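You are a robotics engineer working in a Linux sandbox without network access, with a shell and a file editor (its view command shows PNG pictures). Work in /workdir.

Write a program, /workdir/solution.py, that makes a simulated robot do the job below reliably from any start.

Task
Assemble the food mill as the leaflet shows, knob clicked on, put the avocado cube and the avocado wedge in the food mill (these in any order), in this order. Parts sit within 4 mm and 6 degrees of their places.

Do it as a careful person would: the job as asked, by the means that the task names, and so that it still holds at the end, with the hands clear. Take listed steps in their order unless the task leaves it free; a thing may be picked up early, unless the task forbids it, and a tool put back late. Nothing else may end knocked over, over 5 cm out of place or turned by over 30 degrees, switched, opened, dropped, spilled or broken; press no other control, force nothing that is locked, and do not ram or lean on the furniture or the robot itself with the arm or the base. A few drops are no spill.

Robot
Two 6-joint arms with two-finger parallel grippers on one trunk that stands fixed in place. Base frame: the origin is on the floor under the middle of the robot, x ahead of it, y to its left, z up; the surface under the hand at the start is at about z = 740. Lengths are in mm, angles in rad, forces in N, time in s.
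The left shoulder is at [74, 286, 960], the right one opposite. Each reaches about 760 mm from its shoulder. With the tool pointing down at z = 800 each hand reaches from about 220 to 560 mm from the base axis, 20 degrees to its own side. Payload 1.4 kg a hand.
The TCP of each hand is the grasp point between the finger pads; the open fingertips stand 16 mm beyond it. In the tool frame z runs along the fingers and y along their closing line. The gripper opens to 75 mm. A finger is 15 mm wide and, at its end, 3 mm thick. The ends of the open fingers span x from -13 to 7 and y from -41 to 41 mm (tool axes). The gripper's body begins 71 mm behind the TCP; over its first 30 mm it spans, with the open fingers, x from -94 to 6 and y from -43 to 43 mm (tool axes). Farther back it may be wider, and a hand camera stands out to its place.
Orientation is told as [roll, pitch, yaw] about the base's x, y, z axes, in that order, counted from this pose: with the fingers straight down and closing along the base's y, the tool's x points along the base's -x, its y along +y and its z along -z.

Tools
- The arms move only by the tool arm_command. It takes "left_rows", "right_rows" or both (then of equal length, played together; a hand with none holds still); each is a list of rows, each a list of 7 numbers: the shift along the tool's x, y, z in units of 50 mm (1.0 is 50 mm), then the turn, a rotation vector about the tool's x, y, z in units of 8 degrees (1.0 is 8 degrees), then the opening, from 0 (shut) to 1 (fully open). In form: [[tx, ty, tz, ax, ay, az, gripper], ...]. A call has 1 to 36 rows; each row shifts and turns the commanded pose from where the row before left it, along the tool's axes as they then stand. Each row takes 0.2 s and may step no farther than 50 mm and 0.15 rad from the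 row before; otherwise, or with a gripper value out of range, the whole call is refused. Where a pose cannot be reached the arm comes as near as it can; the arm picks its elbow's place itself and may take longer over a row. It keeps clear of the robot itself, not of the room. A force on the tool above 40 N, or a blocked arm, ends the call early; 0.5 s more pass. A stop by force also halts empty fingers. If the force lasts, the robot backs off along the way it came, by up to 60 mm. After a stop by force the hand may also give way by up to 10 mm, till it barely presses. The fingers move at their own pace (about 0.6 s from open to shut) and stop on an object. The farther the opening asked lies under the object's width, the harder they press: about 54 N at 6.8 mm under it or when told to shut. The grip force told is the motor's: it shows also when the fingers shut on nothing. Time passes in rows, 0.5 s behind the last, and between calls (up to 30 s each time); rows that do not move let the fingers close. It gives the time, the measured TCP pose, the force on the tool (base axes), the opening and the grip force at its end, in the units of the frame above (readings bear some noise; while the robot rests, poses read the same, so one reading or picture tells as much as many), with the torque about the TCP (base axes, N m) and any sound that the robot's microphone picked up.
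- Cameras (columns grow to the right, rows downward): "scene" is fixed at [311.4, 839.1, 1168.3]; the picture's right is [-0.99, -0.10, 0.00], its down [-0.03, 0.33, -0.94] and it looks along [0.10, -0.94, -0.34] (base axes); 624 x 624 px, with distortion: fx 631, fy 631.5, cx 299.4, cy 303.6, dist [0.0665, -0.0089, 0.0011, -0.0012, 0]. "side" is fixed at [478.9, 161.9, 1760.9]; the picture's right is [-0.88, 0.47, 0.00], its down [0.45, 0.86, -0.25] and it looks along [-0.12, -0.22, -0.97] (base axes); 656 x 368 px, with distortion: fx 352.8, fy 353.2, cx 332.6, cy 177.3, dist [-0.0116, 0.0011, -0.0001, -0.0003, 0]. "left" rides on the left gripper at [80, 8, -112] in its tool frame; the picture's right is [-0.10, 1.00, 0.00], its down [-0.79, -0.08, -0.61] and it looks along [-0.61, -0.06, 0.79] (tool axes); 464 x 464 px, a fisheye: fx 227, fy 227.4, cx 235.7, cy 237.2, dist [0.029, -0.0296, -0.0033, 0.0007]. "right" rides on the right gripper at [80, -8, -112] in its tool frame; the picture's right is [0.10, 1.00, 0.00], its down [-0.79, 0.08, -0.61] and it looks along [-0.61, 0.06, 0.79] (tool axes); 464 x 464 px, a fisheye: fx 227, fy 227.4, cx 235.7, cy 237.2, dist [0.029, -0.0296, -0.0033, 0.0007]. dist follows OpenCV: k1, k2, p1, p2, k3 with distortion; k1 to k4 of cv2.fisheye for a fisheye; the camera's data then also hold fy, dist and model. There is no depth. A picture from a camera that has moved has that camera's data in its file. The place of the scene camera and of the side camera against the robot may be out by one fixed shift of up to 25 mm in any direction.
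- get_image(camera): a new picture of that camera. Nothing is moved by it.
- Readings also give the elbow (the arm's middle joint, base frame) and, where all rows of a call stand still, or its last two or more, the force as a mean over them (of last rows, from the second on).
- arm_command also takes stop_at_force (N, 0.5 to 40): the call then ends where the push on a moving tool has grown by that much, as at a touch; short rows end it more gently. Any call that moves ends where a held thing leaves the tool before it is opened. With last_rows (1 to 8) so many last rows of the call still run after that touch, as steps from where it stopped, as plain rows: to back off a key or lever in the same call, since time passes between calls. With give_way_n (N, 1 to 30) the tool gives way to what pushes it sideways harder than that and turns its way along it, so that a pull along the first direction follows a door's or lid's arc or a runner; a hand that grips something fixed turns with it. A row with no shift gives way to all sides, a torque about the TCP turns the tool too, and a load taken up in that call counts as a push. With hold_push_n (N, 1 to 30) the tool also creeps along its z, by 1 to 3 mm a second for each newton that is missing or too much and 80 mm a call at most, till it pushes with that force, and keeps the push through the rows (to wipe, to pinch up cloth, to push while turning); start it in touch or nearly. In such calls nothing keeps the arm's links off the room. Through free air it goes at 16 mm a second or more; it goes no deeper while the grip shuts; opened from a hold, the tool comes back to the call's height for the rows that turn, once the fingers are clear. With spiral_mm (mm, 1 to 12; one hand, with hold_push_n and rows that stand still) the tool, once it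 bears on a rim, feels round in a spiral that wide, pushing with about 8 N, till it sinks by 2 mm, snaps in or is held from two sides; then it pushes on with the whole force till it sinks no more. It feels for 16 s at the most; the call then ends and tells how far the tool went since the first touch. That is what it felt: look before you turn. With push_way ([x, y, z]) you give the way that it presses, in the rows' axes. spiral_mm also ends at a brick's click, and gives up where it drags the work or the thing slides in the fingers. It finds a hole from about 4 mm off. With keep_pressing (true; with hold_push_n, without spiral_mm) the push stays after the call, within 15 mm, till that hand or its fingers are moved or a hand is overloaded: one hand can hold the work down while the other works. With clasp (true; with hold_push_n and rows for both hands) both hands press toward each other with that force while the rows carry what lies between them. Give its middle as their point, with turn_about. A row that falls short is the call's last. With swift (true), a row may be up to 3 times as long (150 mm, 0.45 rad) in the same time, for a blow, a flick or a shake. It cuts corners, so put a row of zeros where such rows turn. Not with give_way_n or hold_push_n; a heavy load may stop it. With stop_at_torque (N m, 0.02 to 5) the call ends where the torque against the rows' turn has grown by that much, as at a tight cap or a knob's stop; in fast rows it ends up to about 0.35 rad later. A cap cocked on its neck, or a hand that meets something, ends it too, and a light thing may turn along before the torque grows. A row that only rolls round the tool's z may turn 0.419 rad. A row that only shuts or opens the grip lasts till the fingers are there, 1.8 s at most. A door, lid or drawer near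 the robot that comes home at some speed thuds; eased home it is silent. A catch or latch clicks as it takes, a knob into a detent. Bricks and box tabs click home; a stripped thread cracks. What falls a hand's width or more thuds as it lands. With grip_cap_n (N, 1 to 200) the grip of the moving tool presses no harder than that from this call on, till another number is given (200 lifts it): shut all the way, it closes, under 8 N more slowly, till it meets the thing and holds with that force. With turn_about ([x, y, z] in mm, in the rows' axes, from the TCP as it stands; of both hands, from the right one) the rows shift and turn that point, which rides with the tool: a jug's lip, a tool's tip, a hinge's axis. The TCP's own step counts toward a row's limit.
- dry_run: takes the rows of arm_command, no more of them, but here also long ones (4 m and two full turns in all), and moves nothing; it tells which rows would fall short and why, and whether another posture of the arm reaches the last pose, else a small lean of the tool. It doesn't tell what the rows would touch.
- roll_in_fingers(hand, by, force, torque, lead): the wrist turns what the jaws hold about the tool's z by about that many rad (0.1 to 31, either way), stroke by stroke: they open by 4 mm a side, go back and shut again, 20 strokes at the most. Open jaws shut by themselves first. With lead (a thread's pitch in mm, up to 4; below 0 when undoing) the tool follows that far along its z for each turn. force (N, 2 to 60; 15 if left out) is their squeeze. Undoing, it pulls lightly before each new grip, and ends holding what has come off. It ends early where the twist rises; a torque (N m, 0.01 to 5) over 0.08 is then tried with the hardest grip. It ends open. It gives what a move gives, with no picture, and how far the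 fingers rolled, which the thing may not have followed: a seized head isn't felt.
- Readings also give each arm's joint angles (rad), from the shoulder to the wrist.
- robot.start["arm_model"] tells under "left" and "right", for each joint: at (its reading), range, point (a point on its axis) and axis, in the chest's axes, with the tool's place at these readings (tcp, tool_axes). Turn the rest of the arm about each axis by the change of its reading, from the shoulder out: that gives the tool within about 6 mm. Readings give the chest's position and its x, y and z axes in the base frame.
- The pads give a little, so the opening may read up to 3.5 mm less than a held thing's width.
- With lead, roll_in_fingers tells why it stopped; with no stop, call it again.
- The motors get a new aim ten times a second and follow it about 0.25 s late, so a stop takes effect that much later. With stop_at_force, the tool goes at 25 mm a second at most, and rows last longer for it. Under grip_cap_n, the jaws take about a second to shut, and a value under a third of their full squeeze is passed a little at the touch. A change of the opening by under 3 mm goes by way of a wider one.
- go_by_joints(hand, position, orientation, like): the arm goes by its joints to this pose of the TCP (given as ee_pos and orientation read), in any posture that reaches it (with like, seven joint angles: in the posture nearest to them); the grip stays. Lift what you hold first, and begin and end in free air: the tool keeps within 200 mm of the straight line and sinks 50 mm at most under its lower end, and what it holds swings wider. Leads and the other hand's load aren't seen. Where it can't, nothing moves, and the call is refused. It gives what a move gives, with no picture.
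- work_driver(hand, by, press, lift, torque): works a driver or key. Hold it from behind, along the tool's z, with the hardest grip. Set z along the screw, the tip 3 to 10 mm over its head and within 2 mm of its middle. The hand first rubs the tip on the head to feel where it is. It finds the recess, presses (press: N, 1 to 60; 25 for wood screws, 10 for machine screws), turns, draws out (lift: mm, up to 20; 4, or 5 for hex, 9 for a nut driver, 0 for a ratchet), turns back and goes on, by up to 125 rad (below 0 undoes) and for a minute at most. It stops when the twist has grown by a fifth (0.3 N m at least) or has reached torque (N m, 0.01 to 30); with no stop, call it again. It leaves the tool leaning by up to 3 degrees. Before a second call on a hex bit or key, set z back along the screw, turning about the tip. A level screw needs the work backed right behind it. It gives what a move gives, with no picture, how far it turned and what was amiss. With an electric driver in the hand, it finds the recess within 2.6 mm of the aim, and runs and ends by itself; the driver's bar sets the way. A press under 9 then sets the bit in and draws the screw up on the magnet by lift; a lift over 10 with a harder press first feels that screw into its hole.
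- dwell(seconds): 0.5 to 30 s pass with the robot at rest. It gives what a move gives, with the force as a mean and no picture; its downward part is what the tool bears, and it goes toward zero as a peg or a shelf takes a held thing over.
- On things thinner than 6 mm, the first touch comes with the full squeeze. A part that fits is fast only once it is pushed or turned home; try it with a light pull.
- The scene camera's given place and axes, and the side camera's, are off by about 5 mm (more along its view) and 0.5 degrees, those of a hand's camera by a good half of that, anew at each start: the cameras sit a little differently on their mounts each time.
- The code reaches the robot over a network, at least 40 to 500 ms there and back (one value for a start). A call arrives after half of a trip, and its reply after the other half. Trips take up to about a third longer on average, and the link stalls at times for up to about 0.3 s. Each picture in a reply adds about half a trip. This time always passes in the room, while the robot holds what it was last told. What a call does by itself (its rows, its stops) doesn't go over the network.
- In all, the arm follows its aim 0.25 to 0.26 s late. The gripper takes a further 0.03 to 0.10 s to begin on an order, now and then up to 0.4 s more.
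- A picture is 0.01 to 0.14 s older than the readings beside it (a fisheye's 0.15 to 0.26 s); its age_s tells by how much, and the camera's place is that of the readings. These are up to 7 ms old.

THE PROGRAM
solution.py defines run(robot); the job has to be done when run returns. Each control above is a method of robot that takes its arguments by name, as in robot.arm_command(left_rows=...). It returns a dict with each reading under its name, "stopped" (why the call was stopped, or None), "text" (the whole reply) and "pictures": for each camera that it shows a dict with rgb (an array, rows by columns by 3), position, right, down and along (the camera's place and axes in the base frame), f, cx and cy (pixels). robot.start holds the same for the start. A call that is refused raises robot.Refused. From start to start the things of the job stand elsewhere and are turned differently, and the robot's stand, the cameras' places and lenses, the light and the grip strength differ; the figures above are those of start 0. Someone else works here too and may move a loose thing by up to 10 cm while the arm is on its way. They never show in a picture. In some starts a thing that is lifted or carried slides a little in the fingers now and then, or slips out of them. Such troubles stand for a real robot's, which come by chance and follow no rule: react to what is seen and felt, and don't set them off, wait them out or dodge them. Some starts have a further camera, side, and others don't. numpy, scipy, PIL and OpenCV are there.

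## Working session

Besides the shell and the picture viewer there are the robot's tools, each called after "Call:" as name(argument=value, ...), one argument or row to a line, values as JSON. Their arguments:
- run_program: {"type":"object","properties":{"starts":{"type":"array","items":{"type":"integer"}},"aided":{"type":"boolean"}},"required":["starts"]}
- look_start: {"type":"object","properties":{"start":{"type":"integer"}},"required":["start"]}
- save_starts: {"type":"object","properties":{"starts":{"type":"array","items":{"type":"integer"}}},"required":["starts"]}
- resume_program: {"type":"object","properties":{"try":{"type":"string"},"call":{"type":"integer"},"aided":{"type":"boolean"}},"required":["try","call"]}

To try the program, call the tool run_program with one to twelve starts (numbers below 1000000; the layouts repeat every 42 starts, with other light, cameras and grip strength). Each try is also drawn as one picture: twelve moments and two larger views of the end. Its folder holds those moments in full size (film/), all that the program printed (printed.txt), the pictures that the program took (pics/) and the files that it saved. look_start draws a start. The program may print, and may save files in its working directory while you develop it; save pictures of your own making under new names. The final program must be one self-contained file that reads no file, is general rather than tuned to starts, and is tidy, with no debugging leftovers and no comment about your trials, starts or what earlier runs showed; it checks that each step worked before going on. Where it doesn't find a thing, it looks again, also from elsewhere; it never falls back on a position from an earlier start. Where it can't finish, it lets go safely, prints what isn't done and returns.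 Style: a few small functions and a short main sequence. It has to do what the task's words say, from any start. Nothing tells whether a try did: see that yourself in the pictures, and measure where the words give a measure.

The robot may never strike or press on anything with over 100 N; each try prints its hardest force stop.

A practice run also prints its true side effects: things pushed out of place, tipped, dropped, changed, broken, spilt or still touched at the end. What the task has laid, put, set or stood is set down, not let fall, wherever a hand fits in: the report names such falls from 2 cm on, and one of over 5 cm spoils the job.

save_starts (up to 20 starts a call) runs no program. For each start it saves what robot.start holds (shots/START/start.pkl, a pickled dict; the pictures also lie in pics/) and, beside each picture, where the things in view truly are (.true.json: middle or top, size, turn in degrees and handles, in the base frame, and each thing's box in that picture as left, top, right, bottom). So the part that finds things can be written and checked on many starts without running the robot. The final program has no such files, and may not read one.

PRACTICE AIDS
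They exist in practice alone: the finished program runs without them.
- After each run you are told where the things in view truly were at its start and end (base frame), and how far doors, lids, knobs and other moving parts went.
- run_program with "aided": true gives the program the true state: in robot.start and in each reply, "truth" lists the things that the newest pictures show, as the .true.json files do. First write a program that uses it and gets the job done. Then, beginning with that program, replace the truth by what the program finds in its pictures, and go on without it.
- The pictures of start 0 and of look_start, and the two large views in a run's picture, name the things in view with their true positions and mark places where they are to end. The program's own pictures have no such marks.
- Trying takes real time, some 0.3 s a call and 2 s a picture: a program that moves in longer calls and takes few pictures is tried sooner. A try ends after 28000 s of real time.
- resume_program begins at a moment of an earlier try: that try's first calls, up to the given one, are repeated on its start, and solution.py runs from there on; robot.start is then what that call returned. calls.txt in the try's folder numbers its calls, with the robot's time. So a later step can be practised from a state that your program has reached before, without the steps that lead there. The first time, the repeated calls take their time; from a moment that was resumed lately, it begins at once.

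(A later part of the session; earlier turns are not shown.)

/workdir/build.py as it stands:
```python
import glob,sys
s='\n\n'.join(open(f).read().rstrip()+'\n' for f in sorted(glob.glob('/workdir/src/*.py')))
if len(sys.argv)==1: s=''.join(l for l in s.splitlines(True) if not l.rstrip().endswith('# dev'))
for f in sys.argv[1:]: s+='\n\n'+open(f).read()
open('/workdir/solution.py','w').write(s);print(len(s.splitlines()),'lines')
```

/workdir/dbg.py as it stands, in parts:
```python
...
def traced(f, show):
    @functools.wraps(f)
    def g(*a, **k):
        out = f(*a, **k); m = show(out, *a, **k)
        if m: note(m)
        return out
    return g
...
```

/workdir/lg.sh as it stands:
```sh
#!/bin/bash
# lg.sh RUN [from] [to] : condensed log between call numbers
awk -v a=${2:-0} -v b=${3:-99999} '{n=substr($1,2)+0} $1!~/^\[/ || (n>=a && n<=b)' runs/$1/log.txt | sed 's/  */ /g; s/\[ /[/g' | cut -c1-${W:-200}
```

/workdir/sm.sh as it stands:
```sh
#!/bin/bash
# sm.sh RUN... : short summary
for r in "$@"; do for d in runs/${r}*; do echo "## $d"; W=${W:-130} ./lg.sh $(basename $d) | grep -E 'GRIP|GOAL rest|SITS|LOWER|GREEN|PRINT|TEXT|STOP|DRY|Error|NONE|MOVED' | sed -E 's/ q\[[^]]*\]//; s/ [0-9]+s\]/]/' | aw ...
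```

View /workdir/v/a.png

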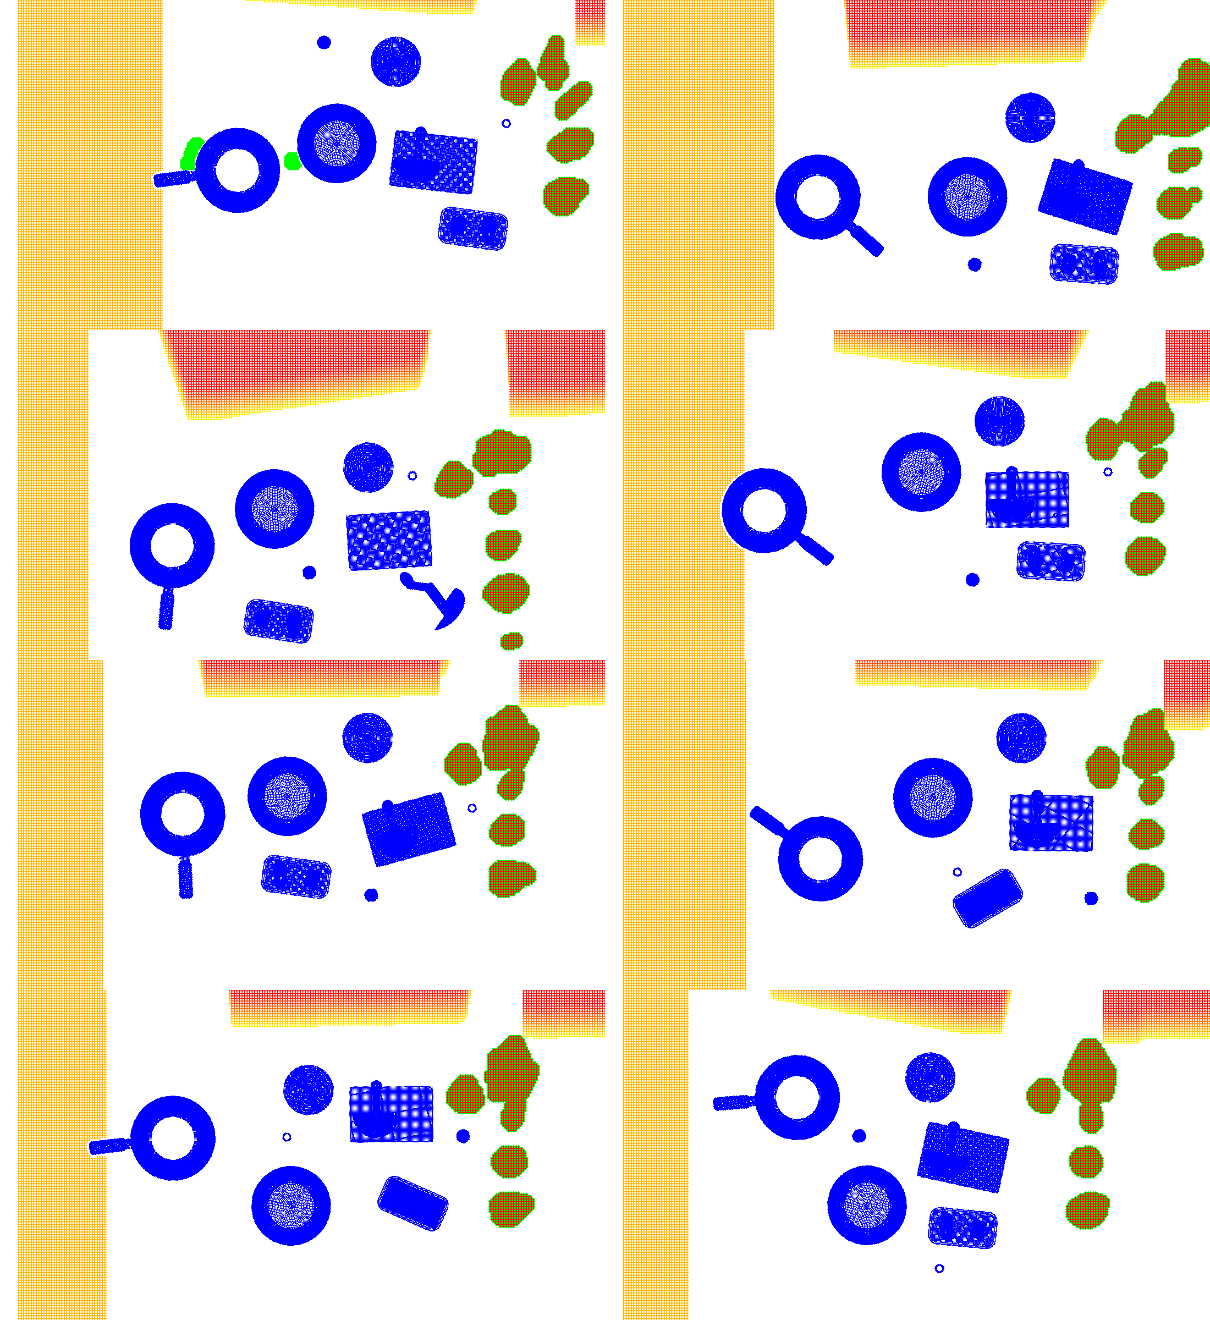

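```bash
cd /workdir; cat >> dbg.py <<'E'
has_slid = traced(has_slid, lambda o, a: f'SLID {o}')
E
sed -i "s/GRIP|GOAL rest|/GRIP|SLID True|GOAL rest|/" sm.sh; python3 build.py dbg.py
```

```text
1839 lines
```

Call:
run_program(
  starts=[35,39,31,14],
  aided=true,
)

```text
start 35: the program ran to its end; ended at 701 s after 377 calls; force stops 0; side effects: none; picture: runs/037_start35/film.png
truly, at the start (base frame, mm): yellow pudding basin middle [495.0, -67.0, 776.0], turned -95.0 degrees; mill hopper middle [443.0, 151.0, 774.0], turned 97.0 degrees; sieve disc middle [643.0, -175.0, 793.0], turned -99.0 degrees; crank paddle middle [473.0, -214.0, 800.0], turned -7.0 degrees; coil spring middle [529.0, -374.0, 750.0], turned 10.0 degrees; lock knob middle [678.0, -45.0, 749.0], turned -163.0 degrees; avocado cube middle [344.0, -284.0, 756.0], turned -104.0 degrees; food mill top [447.0, 114.0, 765.0], turned 7.0 degrees; avocado wedge middle [335.0, -342.0, 756.0], turned -92.0 degrees; blue tasting dish middle [339.0, -313.0, 744.0], turned -98.0 degrees; condensed milk tin middle [397.0, -475.0, 773.0], turned -90.0 degrees; oak peg board middle [459.0, -241.0, 757.0], turned -97.0 degrees; sprinkles jar middle [482.0, -475.0, 777.0], turned -90.0 degrees; vanilla bottle middle [560.0, -483.0, 781.0], turned -90.0 degrees; chocolate tub middle [607.0, -397.0, 767.0], turned -90.0 degrees; can lid middle [530.0, 520.0, 752.0], turned -90.0 degrees
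truly, at the end (base frame, mm): yellow pudding basin middle [495.0, -67.0, 776.0], turned -95.0 degrees; mill hopper middle [466.0, -42.0, 810.0], turned 139.0 degrees; sieve disc middle [494.0, -66.0, 833.0], turned -82.0 degrees; crank paddle middle [502.0, -63.0, 834.0], turned 19.0 degrees; coil spring middle [494.0, -65.0, 865.0], turned 52.0 degrees; lock knob middle [494.0, -66.0, 885.0], turned 145.0 degrees; avocado cube middle [477.0, -95.0, 811.0], turned -36.0 degrees; food mill top [495.0, -67.0, 802.0], turned 49.0 degrees; avocado wedge middle [463.0, -62.0, 804.0], turned -177.0 degrees; condensed milk tin middle [397.0, -475.0, 773.0], turned -90.0 degrees; blue tasting dish middle [339.0, -313.0, 744.0], turned -98.0 degrees; sprinkles jar middle [482.0, -475.0, 777.0], turned -90.0 degrees; oak peg board middle [457.0, -241.0, 757.0], turned -96.0 degrees; brown carton left bottom flap middle [410.0, -615.0, 748.0], turned to 0.0 degrees (shut 90.0, open 0.0); vanilla bottle middle [560.0, -483.0, 781.0], turned -90.0 degrees; can lid middle [530.0, 520.0, 752.0], turned -90.0 degrees
truly, parts that move: brown carton left bottom flap turns from 90 (shut) to 0 (open) degrees: 0 at the start, 0 to 0 on the way, 0 at the end; brown carton front bottom flap turns from 90 (shut) to 0 (open) degrees: 0 at the start, 0 to 0 on the way, 0 at the end
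The mill is assembled and both pieces of avocado are in it.

start 39: the program ran to its end; ended at 720 s after 361 calls; force stops 0; side effects: none; picture: runs/037_start39/film.png
truly, at the start (base frame, mm): yellow pudding basin middle [423.0, 31.0, 776.0], turned -169.0 degrees; mill hopper middle [331.0, 226.0, 774.0], turned 171.0 degrees; sieve disc middle [488.0, -143.0, 793.0], turned -98.0 degrees; crank paddle middle [252.0, -243.0, 767.0], turned 79.0 degrees; coil spring middle [467.0, -222.0, 750.0], turned -95.0 degrees; lock knob middle [304.0, -25.0, 749.0], turned -125.0 degrees; avocado cube middle [226.0, 65.0, 756.0], turned -109.0 degrees; food mill top [369.0, 220.0, 765.0], turned 81.0 degrees; avocado wedge middle [213.0, 8.0, 756.0], turned -97.0 degrees; oak peg board middle [350.0, -172.0, 757.0], turned -90.0 degrees; blue tasting dish middle [220.0, 36.0, 744.0], turned -103.0 degrees; chocolate tub middle [457.0, -297.0, 767.0], turned -90.0 degrees; sprinkles jar middle [332.0, -375.0, 777.0], turned -90.0 degrees; condensed milk tin middle [247.0, -375.0, 773.0], turned -90.0 degrees; vanilla bottle middle [410.0, -383.0, 781.0], turned -90.0 degrees; wafer box middle [490.0, -383.0, 780.0], turned -90.0 degrees
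truly, at the end (base frame, mm): yellow pudding basin middle [423.0, 31.0, 776.0], turned -169.0 degrees; mill hopper middle [405.0, 64.0, 810.0], turned 117.0 degrees; sieve disc middle [421.0, 31.0, 833.0], turned -81.0 degrees; crank paddle middle [425.0, 38.0, 834.0], turned 58.0 degrees; coil spring middle [421.0, 30.0, 865.0], turned -106.0 degrees; lock knob middle [421.0, 31.0, 885.0], turned -145.0 degrees; avocado cube middle [413.0, -2.0, 808.0], turned -109.0 degrees; food mill top [422.0, 31.0, 802.0], turned 27.0 degrees; avocado wedge middle [391.0, 28.0, 802.0], turned -171.0 degrees; condensed milk tin middle [247.0, -375.0, 773.0], turned -90.0 degrees; sprinkles jar middle [332.0, -375.0, 777.0], turned -90.0 degrees; vanilla bottle middle [410.0, -383.0, 781.0], turned -90.0 degrees; brown carton left bottom flap middle [260.0, -515.0, 748.0], turned to 0.0 degrees (shut 90.0, open 0.0); brown carton left wall middle [350.0, -515.0, 748.0], turned to 2.0 degrees (shut 90.0, open 0.0); brown carton front bottom flap middle [256.0, -540.0, 742.0], turned to 0.0 degrees (shut 90.0, open 0.0); brown carton middle [350.0, -540.0, 742.0], turned -90.0 degrees
truly, parts that move: brown carton left bottom flap turns from 90 (shut) to 0 (open) degrees: 0 at the start, 0 to 0 on the way, 0 at the end; brown carton left wall turns from 90 (shut) to 0 (open) degrees: 2 at the start, 2 to 2 on the way, 2 at the end; brown carton front bottom flap turns from 90 (shut) to 0 (open) degrees: 0 at the start, 0 to 0 on the way, 0 at the end; brown carton left top flap turns from 90 (shut) to 0 (open) degrees: 0 at the start, 0 to 0 on the way, 0 at the end; brown carton front top flap turns from 90 (shut) to 0 (open) degrees: 0 at the start, 0 to 0 on the way, 0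 at the end
The mill is assembled and both pieces of avocado are in it.

start 31: the program ran to its end; ended at 865 s after 430 calls; force stops 0; side effects: none; picture: runs/037_start31/film.png
truly, at the start (base frame, mm): yellow pudding basin middle [319.0, 31.0, 776.0], turned -1.0 degrees; mill hopper middle [396.0, 210.0, 774.0], turned 7.0 degrees; sieve disc middle [580.0, -141.0, 793.0], turned -91.0 degrees; crank paddle middle [319.0, -255.0, 767.0], turned 3.0 degrees; coil spring middle [462.0, -206.0, 762.0], turned 160.0 degrees; lock knob middle [440.0, -61.0, 749.0], turned 155.0 degrees; avocado cube middle [553.0, 42.0, 756.0], turned -157.0 degrees; food mill top [358.0, 205.0, 765.0], turned -83.0 degrees; avocado wedge middle [503.0, 13.0, 756.0], turned -145.0 degrees; oak peg board middle [453.0, -209.0, 757.0], turned -98.0 degrees; condensed milk tin middle [347.0, -375.0, 773.0], turned -90.0 degrees; blue tasting dish middle [528.0, 28.0, 744.0], turned -151.0 degrees; sprinkles jar middle [432.0, -375.0, 777.0], turned -90.0 degrees; chocolate tub middle [557.0, -297.0, 767.0], turned -90.0 degrees; vanilla bottle middle [510.0, -383.0, 781.0], turned -90.0 degrees; wafer box middle [590.0, -383.0, 780.0], turned -90.0 degrees
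truly, at the end (base frame, mm): yellow pudding basin middle [319.0, 31.0, 776.0], turned -1.0 degrees; mill hopper middle [295.0, 2.0, 810.0], turned -130.0 degrees; sieve disc middle [318.0, 30.0, 833.0], turned -125.0 degrees; crank paddle middle [323.0, 36.0, 834.0], turned 53.0 degrees; coil spring middle [317.0, 29.0, 865.0], turned 142.0 degrees; lock knob middle [318.0, 30.0, 885.0], turned 175.0 degrees; avocado cube middle [298.0, 52.0, 798.0], turned -117.0 degrees; food mill top [319.0, 31.0, 802.0], turned 140.0 degrees; avocado wedge middle [321.0, -4.0, 811.0], turned -91.0 degrees; condensed milk tin middle [347.0, -375.0, 773.0], turned -90.0 degrees; sprinkles jar middle [432.0, -375.0, 777.0], turned -90.0 degrees; brown carton left bottom flap middle [360.0, -515.0, 748.0], turned to 0.0 degrees (shut 90.0, open 0.0); brown carton front bottom flap middle [356.0, -540.0, 742.0], turned to 0.0 degrees (shut 90.0, open 0.0); vanilla bottle middle [510.0, -383.0, 781.0], turned -90.0 degrees; brown carton left wall middle [450.0, -515.0, 748.0], turned to 2.0 degrees (shut 90.0, open 0.0); brown carton middle [450.0, -540.0, 742.0], turned -90.0 degrees
truly, parts that move: brown carton left bottom flap turns from 90 (shut) to 0 (open) degrees: 0 at the start, 0 to 0 on the way, 0 at the end; brown carton front bottom flap turns from 90 (shut) to 0 (open) degrees: 0 at the start, 0 to 0 on the way, 0 at the end; brown carton left wall turns from 90 (shut) to 0 (open) degrees: 2 at the start, 2 to 2 on the way, 2 at the end; brown carton left top flap turns from 90 (shut) to 0 (open) degrees: 0 at the start, 0 to 0 on the way, 0 at the end
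Trouble: the disc is not where it was.
The mill is assembled and both pieces of avocado are in it.

start 14: the program ran to its end; ended at 768 s after 395 calls; force stops 0; side effects: none; picture: runs/037_start14/film.png
truly, at the start (base frame, mm): yellow pudding basin middle [468.0, -19.0, 776.0], turned -89.0 degrees; mill hopper middle [387.0, 201.0, 774.0], turned -85.0 degrees; sieve disc middle [325.0, -262.0, 793.0], turned -20.0 degrees; crank paddle middle [556.0, -152.0, 767.0], turned 131.0 degrees; coil spring middle [560.0, -302.0, 750.0], turned 170.0 degrees; lock knob middle [380.0, -169.0, 749.0], turned 0.0 degrees; avocado cube middle [345.0, -120.0, 756.0], turned 172.0 degrees; food mill top [384.0, 239.0, 765.0], turned -175.0 degrees; avocado wedge middle [287.0, -118.0, 756.0], turned -176.0 degrees; blue tasting dish middle [316.0, -119.0, 744.0], turned 178.0 degrees; oak peg board middle [450.0, -222.0, 757.0], turned -90.0 degrees; condensed milk tin middle [347.0, -425.0, 773.0], turned -90.0 degrees; sprinkles jar middle [432.0, -425.0, 777.0], turned -90.0 degrees; chocolate tub middle [557.0, -347.0, 767.0], turned -90.0 degrees; vanilla bottle middle [510.0, -433.0, 781.0], turned -90.0 degrees; wafer box middle [590.0, -433.0, 780.0], turned -90.0 degrees
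truly, at the end (base frame, mm): yellow pudding basin middle [468.0, -19.0, 776.0], turned -89.0 degrees; mill hopper middle [433.0, -7.0, 810.0], turned 160.0 degrees; sieve disc middle [470.0, -20.0, 833.0], turned -37.0 degrees; crank paddle middle [478.0, -23.0, 834.0], turned -21.0 degrees; coil spring middle [470.0, -19.0, 865.0], turned -104.0 degrees; lock knob middle [470.0, -20.0, 885.0], turned 72.0 degrees; avocado cube middle [446.0, -40.0, 813.0], turned -138.0 degrees; food mill top [469.0, -20.0, 802.0], turned 70.0 degrees; avocado wedge middle [442.0, -2.0, 805.0], turned 155.0 degrees; condensed milk tin middle [347.0, -425.0, 773.0], turned -90.0 degrees; sprinkles jar middle [432.0, -425.0, 777.0], turned -90.0 degrees; brown carton left bottom flap middle [360.0, -565.0, 748.0], turned to 0.0 degrees (shut 90.0, open 0.0); vanilla bottle middle [510.0, -433.0, 781.0], turned -90.0 degrees; brown carton front bottom flap middle [356.0, -590.0, 742.0], turned to 0.0 degrees (shut 90.0, open 0.0); brown carton left wall middle [450.0, -565.0, 748.0], turned to 2.0 degrees (shut 90.0, open 0.0); oak peg board middle [450.0, -222.0, 757.0], turned -90.0 degrees
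truly, parts that move: brown carton left bottom flap turns from 90 (shut) to 0 (open) degrees: 0 at the start, 0 to 0 on the way, 0 at the end; brown carton front bottom flap turns from 90 (shut) to 0 (open) degrees: 0 at the start, 0 to 0 on the way, 0 at the end; brown carton left wall turns from 90 (shut) to 0 (open) degrees: 2 at the start, 2 to 2 on the way, 2 at the end; brown carton left top flap turns from 90 (shut) to 0 (open) degrees: 0 at the start, 0 to 0 on the way, 0 at the end
The mill is assembled and both pieces of avocado are in it.
```

```bash
cd /workdir; ls; wc -l src/*.py; ./sm.sh 037 | sed -E 's/; the commanded pose[^[]*//g; s/ T\[[^]]*\] y[-0-9]+ / /g; s/ \[[0-9]+\] SITS True \[[^]]*\]//g' | cut -c1-230
```

```text
G.pkl
__pycache__
a.out
b.out
ba.py
build.py
cam.py
conv.py
dbg.py
dev.py
e1.py
e2.py
e3.py
e4.py
e5.py
ed.py
geo.py
lg.sh
lib.py
log.txt
ob.py
offl.py
p1.py
p2.py
p3.py
p4.py
p5.py
p6.py
p7.py
pics
q1.py
q10.py
q11.py
q12.py
q13.py
q14.py
q15.py
q16.py
q17.py
q2.py
q3.py
q4.py
q5.py
q6.py
q7.py
q8.py
q9.py
q9b.py
r1.py
rec.py
res.sh
rr.py
runs
sh.py
sheet.py
shots
sm.sh
solution.py
src
src_old1
src_old2
src_old3
src_old4
src_old5
src_old6
src_old7
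src_old8
start0
sv
t1.py
t10.py
t11.py
t12.py
t2.py
t20.out
t20.py
t20b.out
t21.py
t22.py
t23.py
t24.py
t25.py
t26.py
t27.py
t28.py
t28a.out
t28b.out
t29.py
t3.py
t30.py
t31.py
t32.py
t33.py
t34.py
t35.py
t36.py
t37.py
t38.py
t39.py
t4.py
t40.py
t41.out
t41.py
t42.py
t43.py
t44.py
t45.py
t46.py
t47.py
t48.py
t49.py
t5.py
t50.py
t51.py
t52.py
t53.py
t54.py
t55.py
t56.py
t57.py
t58.py
t59.py
t6.py
t7.py
t8.py
t9.py
tab.py
u1.py
u10.py
u2.py
u3.py
u4.pk
u4.py
u5.py
u6.pk
u6.py
u7.py
u8.py
u9.py
v
x1.py
x2.py
x3.py
x4.py
x5.py
  211 src/a_base.py
  149 src/b_edges.py
   54 src/c_hand.py
  147 src/d_map.py
   73 src/e_things.py
  168 src/f_search.py
   55 src/g_room.py
  180 src/h_arm.py
  210 src/i_plan.py
  171 src/j_look.py
  275 src/k_steps.py
 1693 total
## runs/037_start14

[44] GRIP hopper right h96 p35 0.7 [80] LOWER -0.8 
[89] GRIP disc right h56 p25 0.2 [123] LOWER 0.5 
[132] GRIP paddle right h87 p34 9.8 [145] GOAL rest [390.9 143.4 747.1] h20 p36 9.4 
[156] GRIP paddle left h25 p0 3.8 [196] LOWER -0.2 
[205] GRIP spring right h-70 p45 2.9 [248] LOWER -1.4 
[257] GRIP knob right h-32 p25 0.4 [290] LOWER 0.2 [291] TEXT heard: snap 
[299] GRIP avocado wedge left h5 p-0 2.0 [336] LOWER -2.5 [345] GREEN True [430.3 -2.3 802.9] t12 
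[347] GRIP avocado cube right h-7 p20 1.4 [384] LOWER 2.7 [385] MOVED avocado wedge [-1. 5. -1.] [393] GREEN True [438.8 -35.7 802.9] t11 
[395] PRINT The mill is assembled and both pieces of avocado are in it. 
## runs/037_start31

[44] GRIP hopper left h7 p5 0.4 [80] LOWER 0.4 
[89] GRIP disc right h17 p35 0.3 [91] MOVED sieve disc [-14. 70. 0.] 
[92] PRINT Trouble: the disc is not where it was. 
[136] GRIP disc left h-33 p50 0.6 [179] LOWER 1.1 
[188] GRIP paddle right h-39 p10 3.9 [237] LOWER -2.5 
[246] GRIP spring right h71 p20 0.9 [284] LOWER -1.2 
[293] GRIP knob right h31 p20 0.1 [324] TEXT heard: snap [326] LOWER -0.8 
[334] GRIP avocado wedge right h34 p20 6.5 [371] LOWER 0.6 [380] GREEN True [339.9 -2.7 803.4] t13 
[382] GRIP avocado cube left h-67 p40 0.9 [419] LOWER -1.7 [428] GREEN True [316. 36. 803.4] t27 
[430] PRINT The mill is assembled and both pieces of avocado are in it. 
## runs/037_start35

[44] GRIP hopper left h-83 p30 0.5 [80] LOWER -0.9 
[89] GRIP disc right h14 p40 0.3 [123] LOWER 0.4 
[132] GRIP paddle right h3 p23 0.5 [163] LOWER 91.5 [187] LOWER 0.9 
[196] GRIP spring right h-10 p30 0.6 [230] LOWER -0.9 
[239] GRIP knob right h52 p50 1.7 [272] LOWER -0.2 [273] TEXT heard: snap 
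[281] GRIP avocado wedge right h88 p-0 2.4 [318] LOWER -3.5 [327] GREEN True [454.8 -55.3 800.1] t10 
[329] GRIP avocado cube right h-13 p-0 1.2 [366] LOWER -1.7 [375] GREEN True [469.2 -90. 800.1] t16 
[377] PRINT The mill is assembled and both pieces of avocado are in it. 
## runs/037_start39

[44] GRIP hopper left h-5 p10 0.5 [80] LOWER -1.2 
[89] GRIP disc right h23 p25 0.2 [123] LOWER 0.3 
[132] GRIP paddle right h45 p-21 3.6 [172] LOWER -1.3 
[181] GRIP spring left h-50 p50 1.0 [215] LOWER -0.5 
[224] GRIP knob right h62 p35 0.2 [255] TEXT heard: snap [257] LOWER -0.4 
[265] GRIP avocado wedge right h71 p-10 2.7 [302] LOWER -5.2 [311] GREEN True [394.1 41.3 802. ] t8 
[313] GRIP avocado cube right h75 p-0 1.3 [350] LOWER -0.7 [359] GREEN True [419.6 12.7 802. ] t11 
[361] PRINT The mill is assembled and both pieces of avocado are in it. 
```

```bash
cd /workdir; cat src/a_base.py src/b_edges.py src/c_hand.py
```

```text
import contextlib
import functools

import cv2
import numpy as np
from scipy import ndimage
from scipy.optimize import least_squares
from scipy.spatial import cKDTree
from scipy.spatial.transform import Rotation

TABLE = 740.0
PLATFORM_EDGE = np.array([164.0, 0.0, 860.0])
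UP = np.array([0.0, 0.0, 1.0])


class Trouble(Exception):
    """A step that did not work out."""


# ---------------------------------------------------------------- poses (4 x 4 matrices, mm)

def pose(at=(0, 0, 0), turn=np.eye(3)):
    at = np.asarray(at, float)
    out = np.zeros(np.broadcast_shapes(at.shape[:-1], turn.shape[:-2]) + (4, 4))
    out[..., :3, :3], out[..., :3, 3], out[..., 3, 3] = turn, at, 1
    return out


def spin(axis, angle):
    """Turn about the axis 'x', 'y' or 'z'."""
    i, j = {'x': (1, 2), 'y': (2, 0), 'z': (0, 1)}[axis]
    out = np.tile(np.eye(4), np.shape(angle) + (1, 1))
    out[..., i, i] = out[..., j, j] = np.cos(angle)
    out[..., j, i], out[..., i, j] = np.sin(angle), -np.sin(angle)
    return out


def nudge(six):
    """Pose from a shift in mm and a rotation vector in degrees."""
    six = np.asarray(six, float)
    turn = Rotation.from_rotvec(six[..., 3:].reshape(-1, 3), degrees=True).as_matrix()
    return pose(six[..., :3], turn.reshape(six.shape[:-1] + (3, 3)))


def six(frame):
    """Shift in mm and rotation vector in degrees of a pose."""
    turn = Rotation.from_matrix(frame[..., :3, :3].reshape(-1, 3, 3)).as_rotvec(degrees=True)
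    return np.concatenate([frame[..., :3, 3], turn.reshape(frame.shape[:-2] + (3,))], -1)


def about(point, frame):
    """The same move, made about another point."""
    return pose(point) @ frame @ pose(-np.asarray(point))


def lifted(frame, height):
    return pose(np.multiply.outer(height, UP)) @ frame


def apply(frame, points):
    return points @ np.swapaxes(frame[..., :3, :3], -1, -2) + frame[..., None, :3, 3]


def unit(vector):
    return vector / (norm(vector, axis=-1, keepdims=True) + 1e-12)


def wrap(angle):
    return (angle + np.pi) % (2 * np.pi) - np.pi


def azimuth(vector):
    return np.arctan2(vector[..., 1], vector[..., 0])


def pointing(at, heading, pitch=0.0):
    """Tool pose: fingers down, then tipped by pitch toward heading; the camera trails behind."""
    return pose(at) @ spin('z', heading) @ spin('y', np.pi - np.asarray(pitch))


def grid(*axes):
    return np.stack(np.meshgrid(*axes, indexing='ij'), -1).reshape(-1, len(axes))


def rising(value, low, high):
    return np.clip((value - low) / (high - low), 0, 1)


inv, norm = np.linalg.inv, np.linalg.norm

# ---------------------------------------------------------------- arm kinematics

UPPER_ARM, FOREARM, FOREARM_BEND, WRIST = 264.0, 252.24, 0.2402, 74.0
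HAND = np.array([44.0, 0.0, 166.3])


def links(side, q):
    """Frames at shoulder, elbow, forearm's end, wrist and TCP. side is 1 (right) or -1 (left)."""
    q = np.moveaxis(q, -1, 0)
    shoulder = pose([60, -300 * side, 960]) @ spin('z', side * q[0]) @ pose([20, 0, 0])
    elbow = shoulder @ spin('y', q[1]) @ pose(UPPER_ARM * UP)
    end = elbow @ spin('y', q[2] - FOREARM_BEND) @ pose(FOREARM * UP)
    wrist = end @ spin('y', q[3] + FOREARM_BEND) @ pose(WRIST * UP)
    tcp = wrist @ spin('x', side * (q[4] - np.pi / 2)) @ spin('z', side * q[5]) @ pose(HAND)
    return shoulder, elbow, end, wrist, tcp


def forward(side, q):
    return links(side, q)[-1]


def inverse(side, tcp):
    """Joint angles for a TCP pose, elbow up; nan where it is out of reach."""
    wrist = tcp[..., :3, 3] - tcp[..., :3, :3] @ HAND - [60, -300 * side, 960]
    swing = azimuth(wrist)
    local = spin('z', -swing) @ tcp
    slope = np.arctan2(local[..., 0, 2], local[..., 2, 2]) % (2 * np.pi)
    lean = -np.arcsin(np.clip(local[..., 1, 2], -1, 1))
    roll = np.arctan2(local[..., 1, 0], local[..., 1, 1])
    out = np.hypot(wrist[..., 0], wrist[..., 1]) - 20 - WRIST * np.sin(slope)
    up = wrist[..., 2] - WRIST * np.cos(slope)
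    cosine = (out ** 2 + up ** 2 - UPPER_ARM ** 2 - FOREARM ** 2) / (2 * UPPER_ARM * FOREARM)
    bend = np.arccos(np.where(np.abs(cosine) < 1, cosine, np.nan))
    lift = np.arctan2(out, up) - np.arctan2(FOREARM * np.sin(bend), UPPER_ARM + FOREARM * cosine)
    elbow = bend + FOREARM_BEND
    return np.stack([side * swing, lift, elbow, slope - lift - elbow, side * lean + np.pi / 2, side * roll], -1)


# ---------------------------------------------------------------- pictures

def picture_frame(picture):
    axes = np.array([picture['right'], picture['down'], picture['along']]).T
    return pose(picture['position'], Rotation.from_matrix(axes).as_matrix())


class View:
    """A hand camera's picture with the joint readings q, their error, and the camera's pose, sure within play (mm)."""

    def __init__(self, picture, arm, play=0.0):
        self.arm, self.width, self.rgb, self.play = arm, arm.width, picture['rgb'], play
        self.q = inverse(arm.side, picture_frame(picture) @ inv(arm.stated))
        self.correct(arm.offset)
        self.focal = np.array([picture['f'], picture['fy']])
        self.centre = np.array([picture['cx'], picture['cy']])
        self.lens = np.r_[np.asarray(picture['dist'])[::-1], 1.0]
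        self.clear = np.ones(self.rgb.shape[:2], np.uint8)

    def camera(self, error):
        return forward(self.arm.side, self.q + error) @ self.arm.mount

    def correct(self, error):
        self.error, self.frame = error, self.camera(error)
        self.eye, self.tool = self.frame[:3, 3], self.frame @ inv(self.arm.mount)

    def project(self, points):
        local = (points - self.eye) @ self.frame[:3, :3]
        side = np.hypot(local[..., 0], local[..., 1]) + 1e-9
        angle = np.minimum(np.arctan2(side, local[..., 2]), 1.3)
        return local[..., :2] * (angle * np.polyval(self.lens, angle ** 2) / side)[..., None] * self.focal + self.centre

    def lab(self, pixels):
        rgb = sample(self.rgb, pixels).astype(np.float32) / 255
        return cv2.cvtColor(rgb.reshape(1, -1, 3), cv2.COLOR_RGB2Lab).reshape(rgb.shape)

    def rays(self, pixels):
        """Directions of these pixels in the camera's axes."""
        flat = (pixels - self.centre) / self.focal
        angle = radius = norm(flat, axis=-1, keepdims=True)
        for _ in range(8):
            angle = np.minimum(radius / np.polyval(self.lens, angle ** 2), 1.3)
        return np.concatenate([unit(flat) * np.sin(angle), np.cos(angle)], -1)


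def sample(image, pixels, blend=cv2.INTER_LINEAR):
    """Values of a picture at any array of pixel places; 0 outside."""
    flat = pixels.reshape(-1, 2).astype(np.float32)
    table = np.pad(flat, ((0, 512 - len(flat) % 512), (0, 0))).reshape(-1, 512, 2)
    values = cv2.remap(image, table, None, blend)
    return values.reshape(table.size // 2, -1)[:len(flat)].reshape(pixels.shape[:-1] + image.shape[2:])


def tones(view):
    """Redness, yellowness and lightness of each pixel, as logarithms."""
    red, green, blue = np.log(cv2.GaussianBlur(view.rgb.astype(np.float32), (0, 0), 0.6) + 6).transpose(2, 0, 1)
    return np.dstack([red - green, green - blue, (red + green + blue) / 3])


def wood_tone(views):
    """The counter's tones in one camera's pictures; all colours are judged against them."""
    seen = np.vstack([tones(view)[::4, ::4].reshape(-1, 3) for view in views])
    return np.median(seen[(np.abs(seen - [0.27, 0.4, 5.2]) < [0.13, 0.2, 0.5]).all(1)], 0)


WOOD, RED, GREEN, YELLOW, BLUE, GREY, BLACK, EDGE = range(8)


def colours(view):
    """How surely each pixel has each colour, or lies on an edge."""
    tone = (tones(view) - view.arm.wood).astype(np.float32)
    red, yellow, light = tone.transpose(2, 0, 1)
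    red = np.where(view.rgb[..., 0] > 251, np.maximum(red, 0), red)
    black = rising(light, -0.55, -0.85) * rising(red, 0.25, 0.1)
    grey = rising(red + yellow, -0.1, -0.3) * rising(red + yellow, -1.0, -0.8)
    slope = norm(np.dstack([cv2.Sobel(tone, -1, 1, 0), cv2.Sobel(tone, -1, 0, 1)]), axis=2)
    return np.dstack([
        rising(np.abs(red), 0.2, 0.12) * rising(yellow, -0.2, -0.1) * rising(yellow, 0.32, 0.2) * rising(light, -0.7, -0.5),
        rising(red, 0.3, 0.5) * rising(yellow, 0.05, -0.1) * rising(yellow, -0.6, -0.5),
        rising(red, -0.08, -0.16) * rising(yellow - red, 0.2, 0.32) * rising(yellow, -0.08, 0.04),
        rising(yellow, 0.15, 0.3) * rising(np.abs(red + 0.05), 0.25, 0.18) * rising(light, -0.8, -0.6),
        rising(red + yellow, -0.85, -1.05),
        grey * (1 - black), np.maximum(black, grey), rising(slope, 0.08, 0.5)])
# ---------------------------------------------------------------- shapes, and fitting them to pictures

LIGHTER, LESS_RED, LESS_GREEN, ANY_EDGE = np.array([[1.0, 0, 0], [0, -1, 0], [0, 0.6, -0.8], [0, 0, 0]])


def along(line, step):
    """Evenly spaced points on a line given by its corners."""
    line = np.asarray(line, float)
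    run = np.r_[0, np.cumsum(norm(np.diff(line, axis=0), axis=1))]
    marks = np.union1d(np.linspace(0, run[-1], int(run[-1] / step) + 2), run if len(line) < 12 else [])
    return np.stack([np.interp(marks, run, column) for column in line.T], -1)


def ring(radius, z, count=64):
    angle = np.linspace(0, 2 * np.pi, count + 1)
    return np.stack([radius * np.cos(angle), radius * np.sin(angle), z + 0 * angle], -1)


def lathe(*profile, step=2.0):
    """Points on a turned body, from (radius, z) pairs."""
    return np.vstack([ring(r, z, max(int(6.3 * r / step), int(48 / step))) for r, z in along(profile, step)])


def rounded(length, width, corner, z):
    """Outline of a rectangle with round corners."""
    circle = ring(corner, z, 32)[:-1]
    line = circle + np.repeat([[1, 1, 0], [-1, 1, 0], [-1, -1, 0], [1, -1, 0]], 8, 0) * (np.array([length, width, 0]) / 2 - corner)
    return np.vstack([line, line[:1]])


def block(low, high, corner=0.0, step=2.0):
    """Points on a box with round edges."""
    points = grid(*[np.linspace(a, b, int((b - a) / step) + 2) for a, b in zip(low, high)])
    points = points[(np.isclose(points, low) | np.isclose(points, high)).any(1)]
    core = np.clip(points, np.add(low, corner), np.subtract(high, corner))
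    return core + corner * unit(points - core)


class Shape:
    """Pieces (surface points, colour, edge) and lines (corners, edge). A convex piece has an edge:
    the colour step (Lab) across its outline."""

    def __init__(self, pieces, lines=()):
        self.pieces, self.lines = pieces, list(lines)
        self.skin = np.vstack([points for points, _, _ in pieces])
        self.middle = (self.skin.min(0) + self.skin.max(0)) / 2
        self.size = norm(self.skin - self.middle, axis=1).max()

    def outline(self, view, frame, spacing=1.5):
        """Points on the edges that a view could show, their directions, and their colour steps."""
        lines, eye = list(self.lines), apply(inv(frame), view.eye[None])[0]
        for points, _, edge in self.pieces:
            if edge is not None:
                local = (points - eye) @ np.linalg.svd((points[::7].mean(0) - eye)[None])[2].T
                corners = cv2.convexHull((1000 * local[:, 1:] / local[:, :1]).astype(np.float32), returnPoints=False)[:, 0]
                line = points[np.r_[corners, corners[0]]]
                pixels = view.project(apply(frame, line)).astype(np.float32)
                lines.append((line if cv2.contourArea(pixels, True) > 0 else line[::-1], edge))
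        found = []
        for line, edge in lines:
            run = np.r_[0, np.cumsum(norm(np.diff(view.project(apply(frame, line)), axis=0), axis=1))]
            marks = np.arange(spacing / 2, run[-1], spacing)
            before, after = (np.stack([np.interp(marks + d, run, column) for column in line.T], -1) for d in (-0.3, 0.3))
            found.append(np.hstack([(before + after) / 2, unit(after - before), np.tile(edge, (len(marks), 1))]))
        return np.vstack(found)


def depth_picture(view, points):
    """For each pixel, how far it is to the nearest of these surface points."""
    depth = np.full(view.clear.shape, 1e4, np.float32)
    pixels = np.round(view.project(points)).astype(int)
    inside = ((pixels >= 0) & (pixels < depth.shape[::-1])).all(1)
    np.minimum.at(depth, (pixels[inside, 1], pixels[inside, 0]), norm(points[inside] - view.eye, axis=1).astype(np.float32))
    layers = (depth, 5), (np.where(depth < 100, depth, np.float32(1e4)), 13)  # near points leave wider gaps
    return np.minimum(*(cv2.dilate(cv2.erode(layer, np.ones((n, n))), np.ones((n + 2, n + 2))) for layer, n in layers))


def past_trunk(eyes, points):
    """Whether these lines of sight pass in front of the edge of the trunk's platform."""
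    eyes, points = eyes - PLATFORM_EDGE, points - PLATFORM_EDGE
    return (eyes[..., 0] - 4) * np.maximum(-points[..., 2], 0) + (points[..., 0] - 4) * np.maximum(eyes[..., 2], 0) >= 0


def visible(view, points, depth):
    pixels = view.project(points)
    in_front = sample(depth, pixels, cv2.INTER_NEAREST) > norm(points - view.eye, axis=-1) - 5
    return (sample(view.clear, pixels) > 0) & in_front & past_trunk(view.eye, points)


def edge_profiles(view, frame, outline, offsets):
    """Pixels and normals of an outline, and the edge strength at these offsets along the normals."""
    points, directions, edges = np.hsplit(outline, 3)
    pixels = view.project(apply(frame, points))
    way = unit(view.project(apply(frame, points + 0.1 * directions)) - pixels)
    normals = np.stack([way[..., 1], -way[..., 0]], -1)
    places = pixels[..., None, :] + offsets[:, None] * normals[..., None, :]
    change = view.lab(places + 0.8 * normals[..., None, :]) - view.lab(places - 0.8 * normals[..., None, :])
    signed = np.maximum(np.sum(change * edges[:, None], -1), 0)
    return pixels, normals, np.where(edges.any(1)[:, None], signed, norm(change * [0.7, 1, 1], axis=-1))


def nearest_edges(view, frame, outline, reach):
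    """The edge in the picture that goes with each point of an outline, its normal, and a weight."""
    offsets = np.arange(-reach - 0.5, reach + 0.75, 0.5)
    pixels, normals, strength = edge_profiles(view, frame, outline, offsets)
    strength = ndimage.gaussian_filter(strength, (0.7, 0.7))
    left, middle, right = strength[:, :-2], strength[:, 1:-1], strength[:, 2:]
    merit = middle / (middle + 8) * np.exp(-0.5 * (offsets[1:-1] / reach) ** 2) * ((middle >= left) & (middle >= right))
    best = np.arange(len(pixels)), merit.argmax(1)
    bend = np.maximum(2 * middle[best] - left[best] - right[best], 1e-3)
    offset = offsets[1:-1][best[1]] + np.clip(0.25 * (right[best] - left[best]) / bend, -0.25, 0.25)
    weight = (merit[best] > 0) * middle[best] ** 2 / (middle[best] ** 2 + 9)
    return pixels + offset[:, None] * normals, normals, weight


def fit(shapes, views, place, spread, reaches=(4, 3, 2, 1.5), others=None):
    """Move shapes onto the edges in the views. place(x, i, j) is the pose of shape i in view j for the
    numbers x, which start at 0 and are trusted within spread; others are points that may hide edges in each view.
    Gives x, and for each shape and view how many outline points lie on edges and how many there are."""
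    spread = np.asarray(spread, float) + 1e-4
    x, steps = np.zeros(len(spread)), np.vstack([np.zeros(len(spread)), 0.01 * np.eye(len(spread))])
    for reach in reaches:
        found = []
        for j, view in enumerate(views):
            frames = [place(x + steps, i, j) for i in range(len(shapes))]
            depth = depth_picture(view, np.vstack((others or [])[j:j + 1] + [apply(f[0], s.skin) for s, f in zip(shapes, frames)]))
            for i, (shape, frame) in enumerate(zip(shapes, frames)):
                outline = shape.outline(view, frame[0])
                outline = outline[visible(view, apply(frame[0], outline[:, :3]), depth)]
                if len(outline):
                    edges, normals, weight = nearest_edges(view, frame[0], outline, reach)
                    misses = np.sum((view.project(apply(frame, outline[:, :3])) - edges) * normals, -1)
                    found.append(np.vstack([0 * weight + i * len(views) + j, weight, misses[0], 100 * (misses[1:] - misses[0])]))
        found = np.hstack(found + [np.zeros((3 + len(x), 0))])
        (slot, weight, miss), swell = found[:3], np.zeros(len(shapes) * len(views))  # a whole outline may show a little too wide
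        slope, doubt = np.vstack([found[3:], slot == np.arange(len(swell))[:, None]]), np.r_[spread, swell + 0.8] ** -2.0
        change = 0 * doubt
        for width in (reach, reach / 2, reach / 3, reach / 4):
            trust = weight / (1 + ((miss + change @ slope) / width) ** 2) ** 2
            change = -np.linalg.solve(slope * trust @ slope.T + np.diag(doubt), slope @ (trust * miss) + np.r_[x, swell] * doubt)
        x = x + change[:len(x)]
    hits = weight * np.exp(-((miss + change @ slope) / 0.6) ** 2)
    return x, *(np.bincount(slot.astype(int), each, len(swell)).reshape(len(shapes), -1) for each in (hits, None))


def edge_score(view, frames, outline, reach=1.0):
    """How well an outline lies on edges at each of these poses."""
    strength = edge_profiles(view, frames, outline, np.array([-reach, 0, reach]))[2].max(-1)
    return np.mean(strength / (strength + 8), -1)
# ---------------------------------------------------------------- the hand's shape, in the tool frame

FINGER = np.array([  # z, x of the back, thickness; the front is at x = 7
    [15, -6, 2.5], [8, -12.5, 3.5], [0, -20, 5], [-10, -28, 6.6], [-16, -33, 8.6], [-26, -43, 12.9],
    [-34, -53, 16.2], [-42, -66, 19.5], [-50, -85, 22], [-54, -94, 23], [-70, -94, 24]])
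FINGER_EDGE = np.array([  # the open finger's outline as the hand's own camera sees it
    [7, 57.0, -42], [7, 53.7, -34], [7, 49.95, -25], [7, 46.1, -16], [7, 44.15, -10], [7, 42.45, 0], [7, 41.0, 8],
    [7, 39.8, 14.4], [7, 37.5, 14.4], [-4.3, 37.5, 14.4], [-6.4, 37.5, 12], [-13.8, 37.5, 4], [-19.7, 37.5, -4],
    [-25.9, 37.5, -14], [-33.7, 37.5, -26]])
OPEN_FINGERS = Shape([(FINGER_EDGE, BLACK, None)], [(FINGER_EDGE[::-1], LIGHTER), (FINGER_EDGE * [1, -1, 1], LIGHTER)])


def hand_solids(width):
    """Convex pieces: slices of both fingers, then the slide, the body and the wrist."""
    cuts = [grid([back, 7], [width / 2, width / 2 + thick], [z]) for z, back, thick in FINGER]
    slices = [np.vstack(pair) * [1, side, 1] for pair in zip(cuts, cuts[1:]) for side in (1, -1)]
    return slices + [grid([-92, 7], [-width / 2 - 24, width / 2 + 24], [-72, -62]), grid([-94, 6], [-45, 45], [-100, -70]),
                     np.vstack([ring(31, -95, 16), ring(31, -200, 16)]) - [HAND[0], 0, 0]]


def finger_skins(width, step):
    z = np.arange(15, -66, -step)
    back, thick = (np.interp(-z, -FINGER[:, 0], FINGER[:, k]) for k in (1, 2))
    finger = np.vstack([grid(np.linspace(b, 7, int(2 + (7 - b) / step / 2)), [width / 2, width / 2 + t], [h]) for h, b, t in zip(z, back, thick)])
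    return np.vstack([finger, finger * [1, -1, 1]])


def hand_skin(width):
    """Points on the fingers, and with some room to spare on the body, the wrist and the camera."""
    side = max(47, width / 2 + 26)
    return np.vstack([finger_skins(width, 4), block([-96, -side, -100], [9, side, -62], 4, 11),
                      lathe((36, -112), (36, -200), step=15) - [HAND[0], 0, 0], along([[0, 0, -112], [60, 0, -112]], 8),
                      block([60, -27, -132], [100, 27, -92], 20, 9)])


def mask_hands(view, *hands):
    """Mark the black corners of a view, and these hands (pose, opening), as not usable."""
    hidden = np.ones(view.clear.shape, np.uint8)
    cv2.circle(hidden, tuple(view.centre.astype(int)), 240, 0, -1)
    for tool, width in hands:
        for solid in hand_solids(width):
            hull = cv2.convexHull(view.project(apply(tool, solid)).astype(np.float32))
            cv2.fillConvexPoly(hidden, np.round(hull).astype(np.int32), 1)
    view.clear = 1 - cv2.dilate(hidden, np.ones((4, 4)), borderValue=1, borderType=cv2.BORDER_CONSTANT)


def find_mount(views):
    """The camera's true pose on the hand, from where the open fingers show in these views."""
    stated, first = views[0].arm.stated, views[0]
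    tries = stated @ nudge(grid(*[np.arange(-7.5, 8, 1.5)] * 2, np.arange(-12, 13, 1.5), [0], [0], [0]))
    outline = OPEN_FINGERS.outline(first, first.tool, 6)
    rough = tries[edge_score(first, first.frame @ inv(tries), outline).argmax()]
    x = fit([OPEN_FINGERS], views, lambda x, i, j: views[j].frame @ inv(rough @ nudge(x)), [3, 3, 3, 0.1, 0.1, 0.1])[0]
    return rough @ nudge(x)
```

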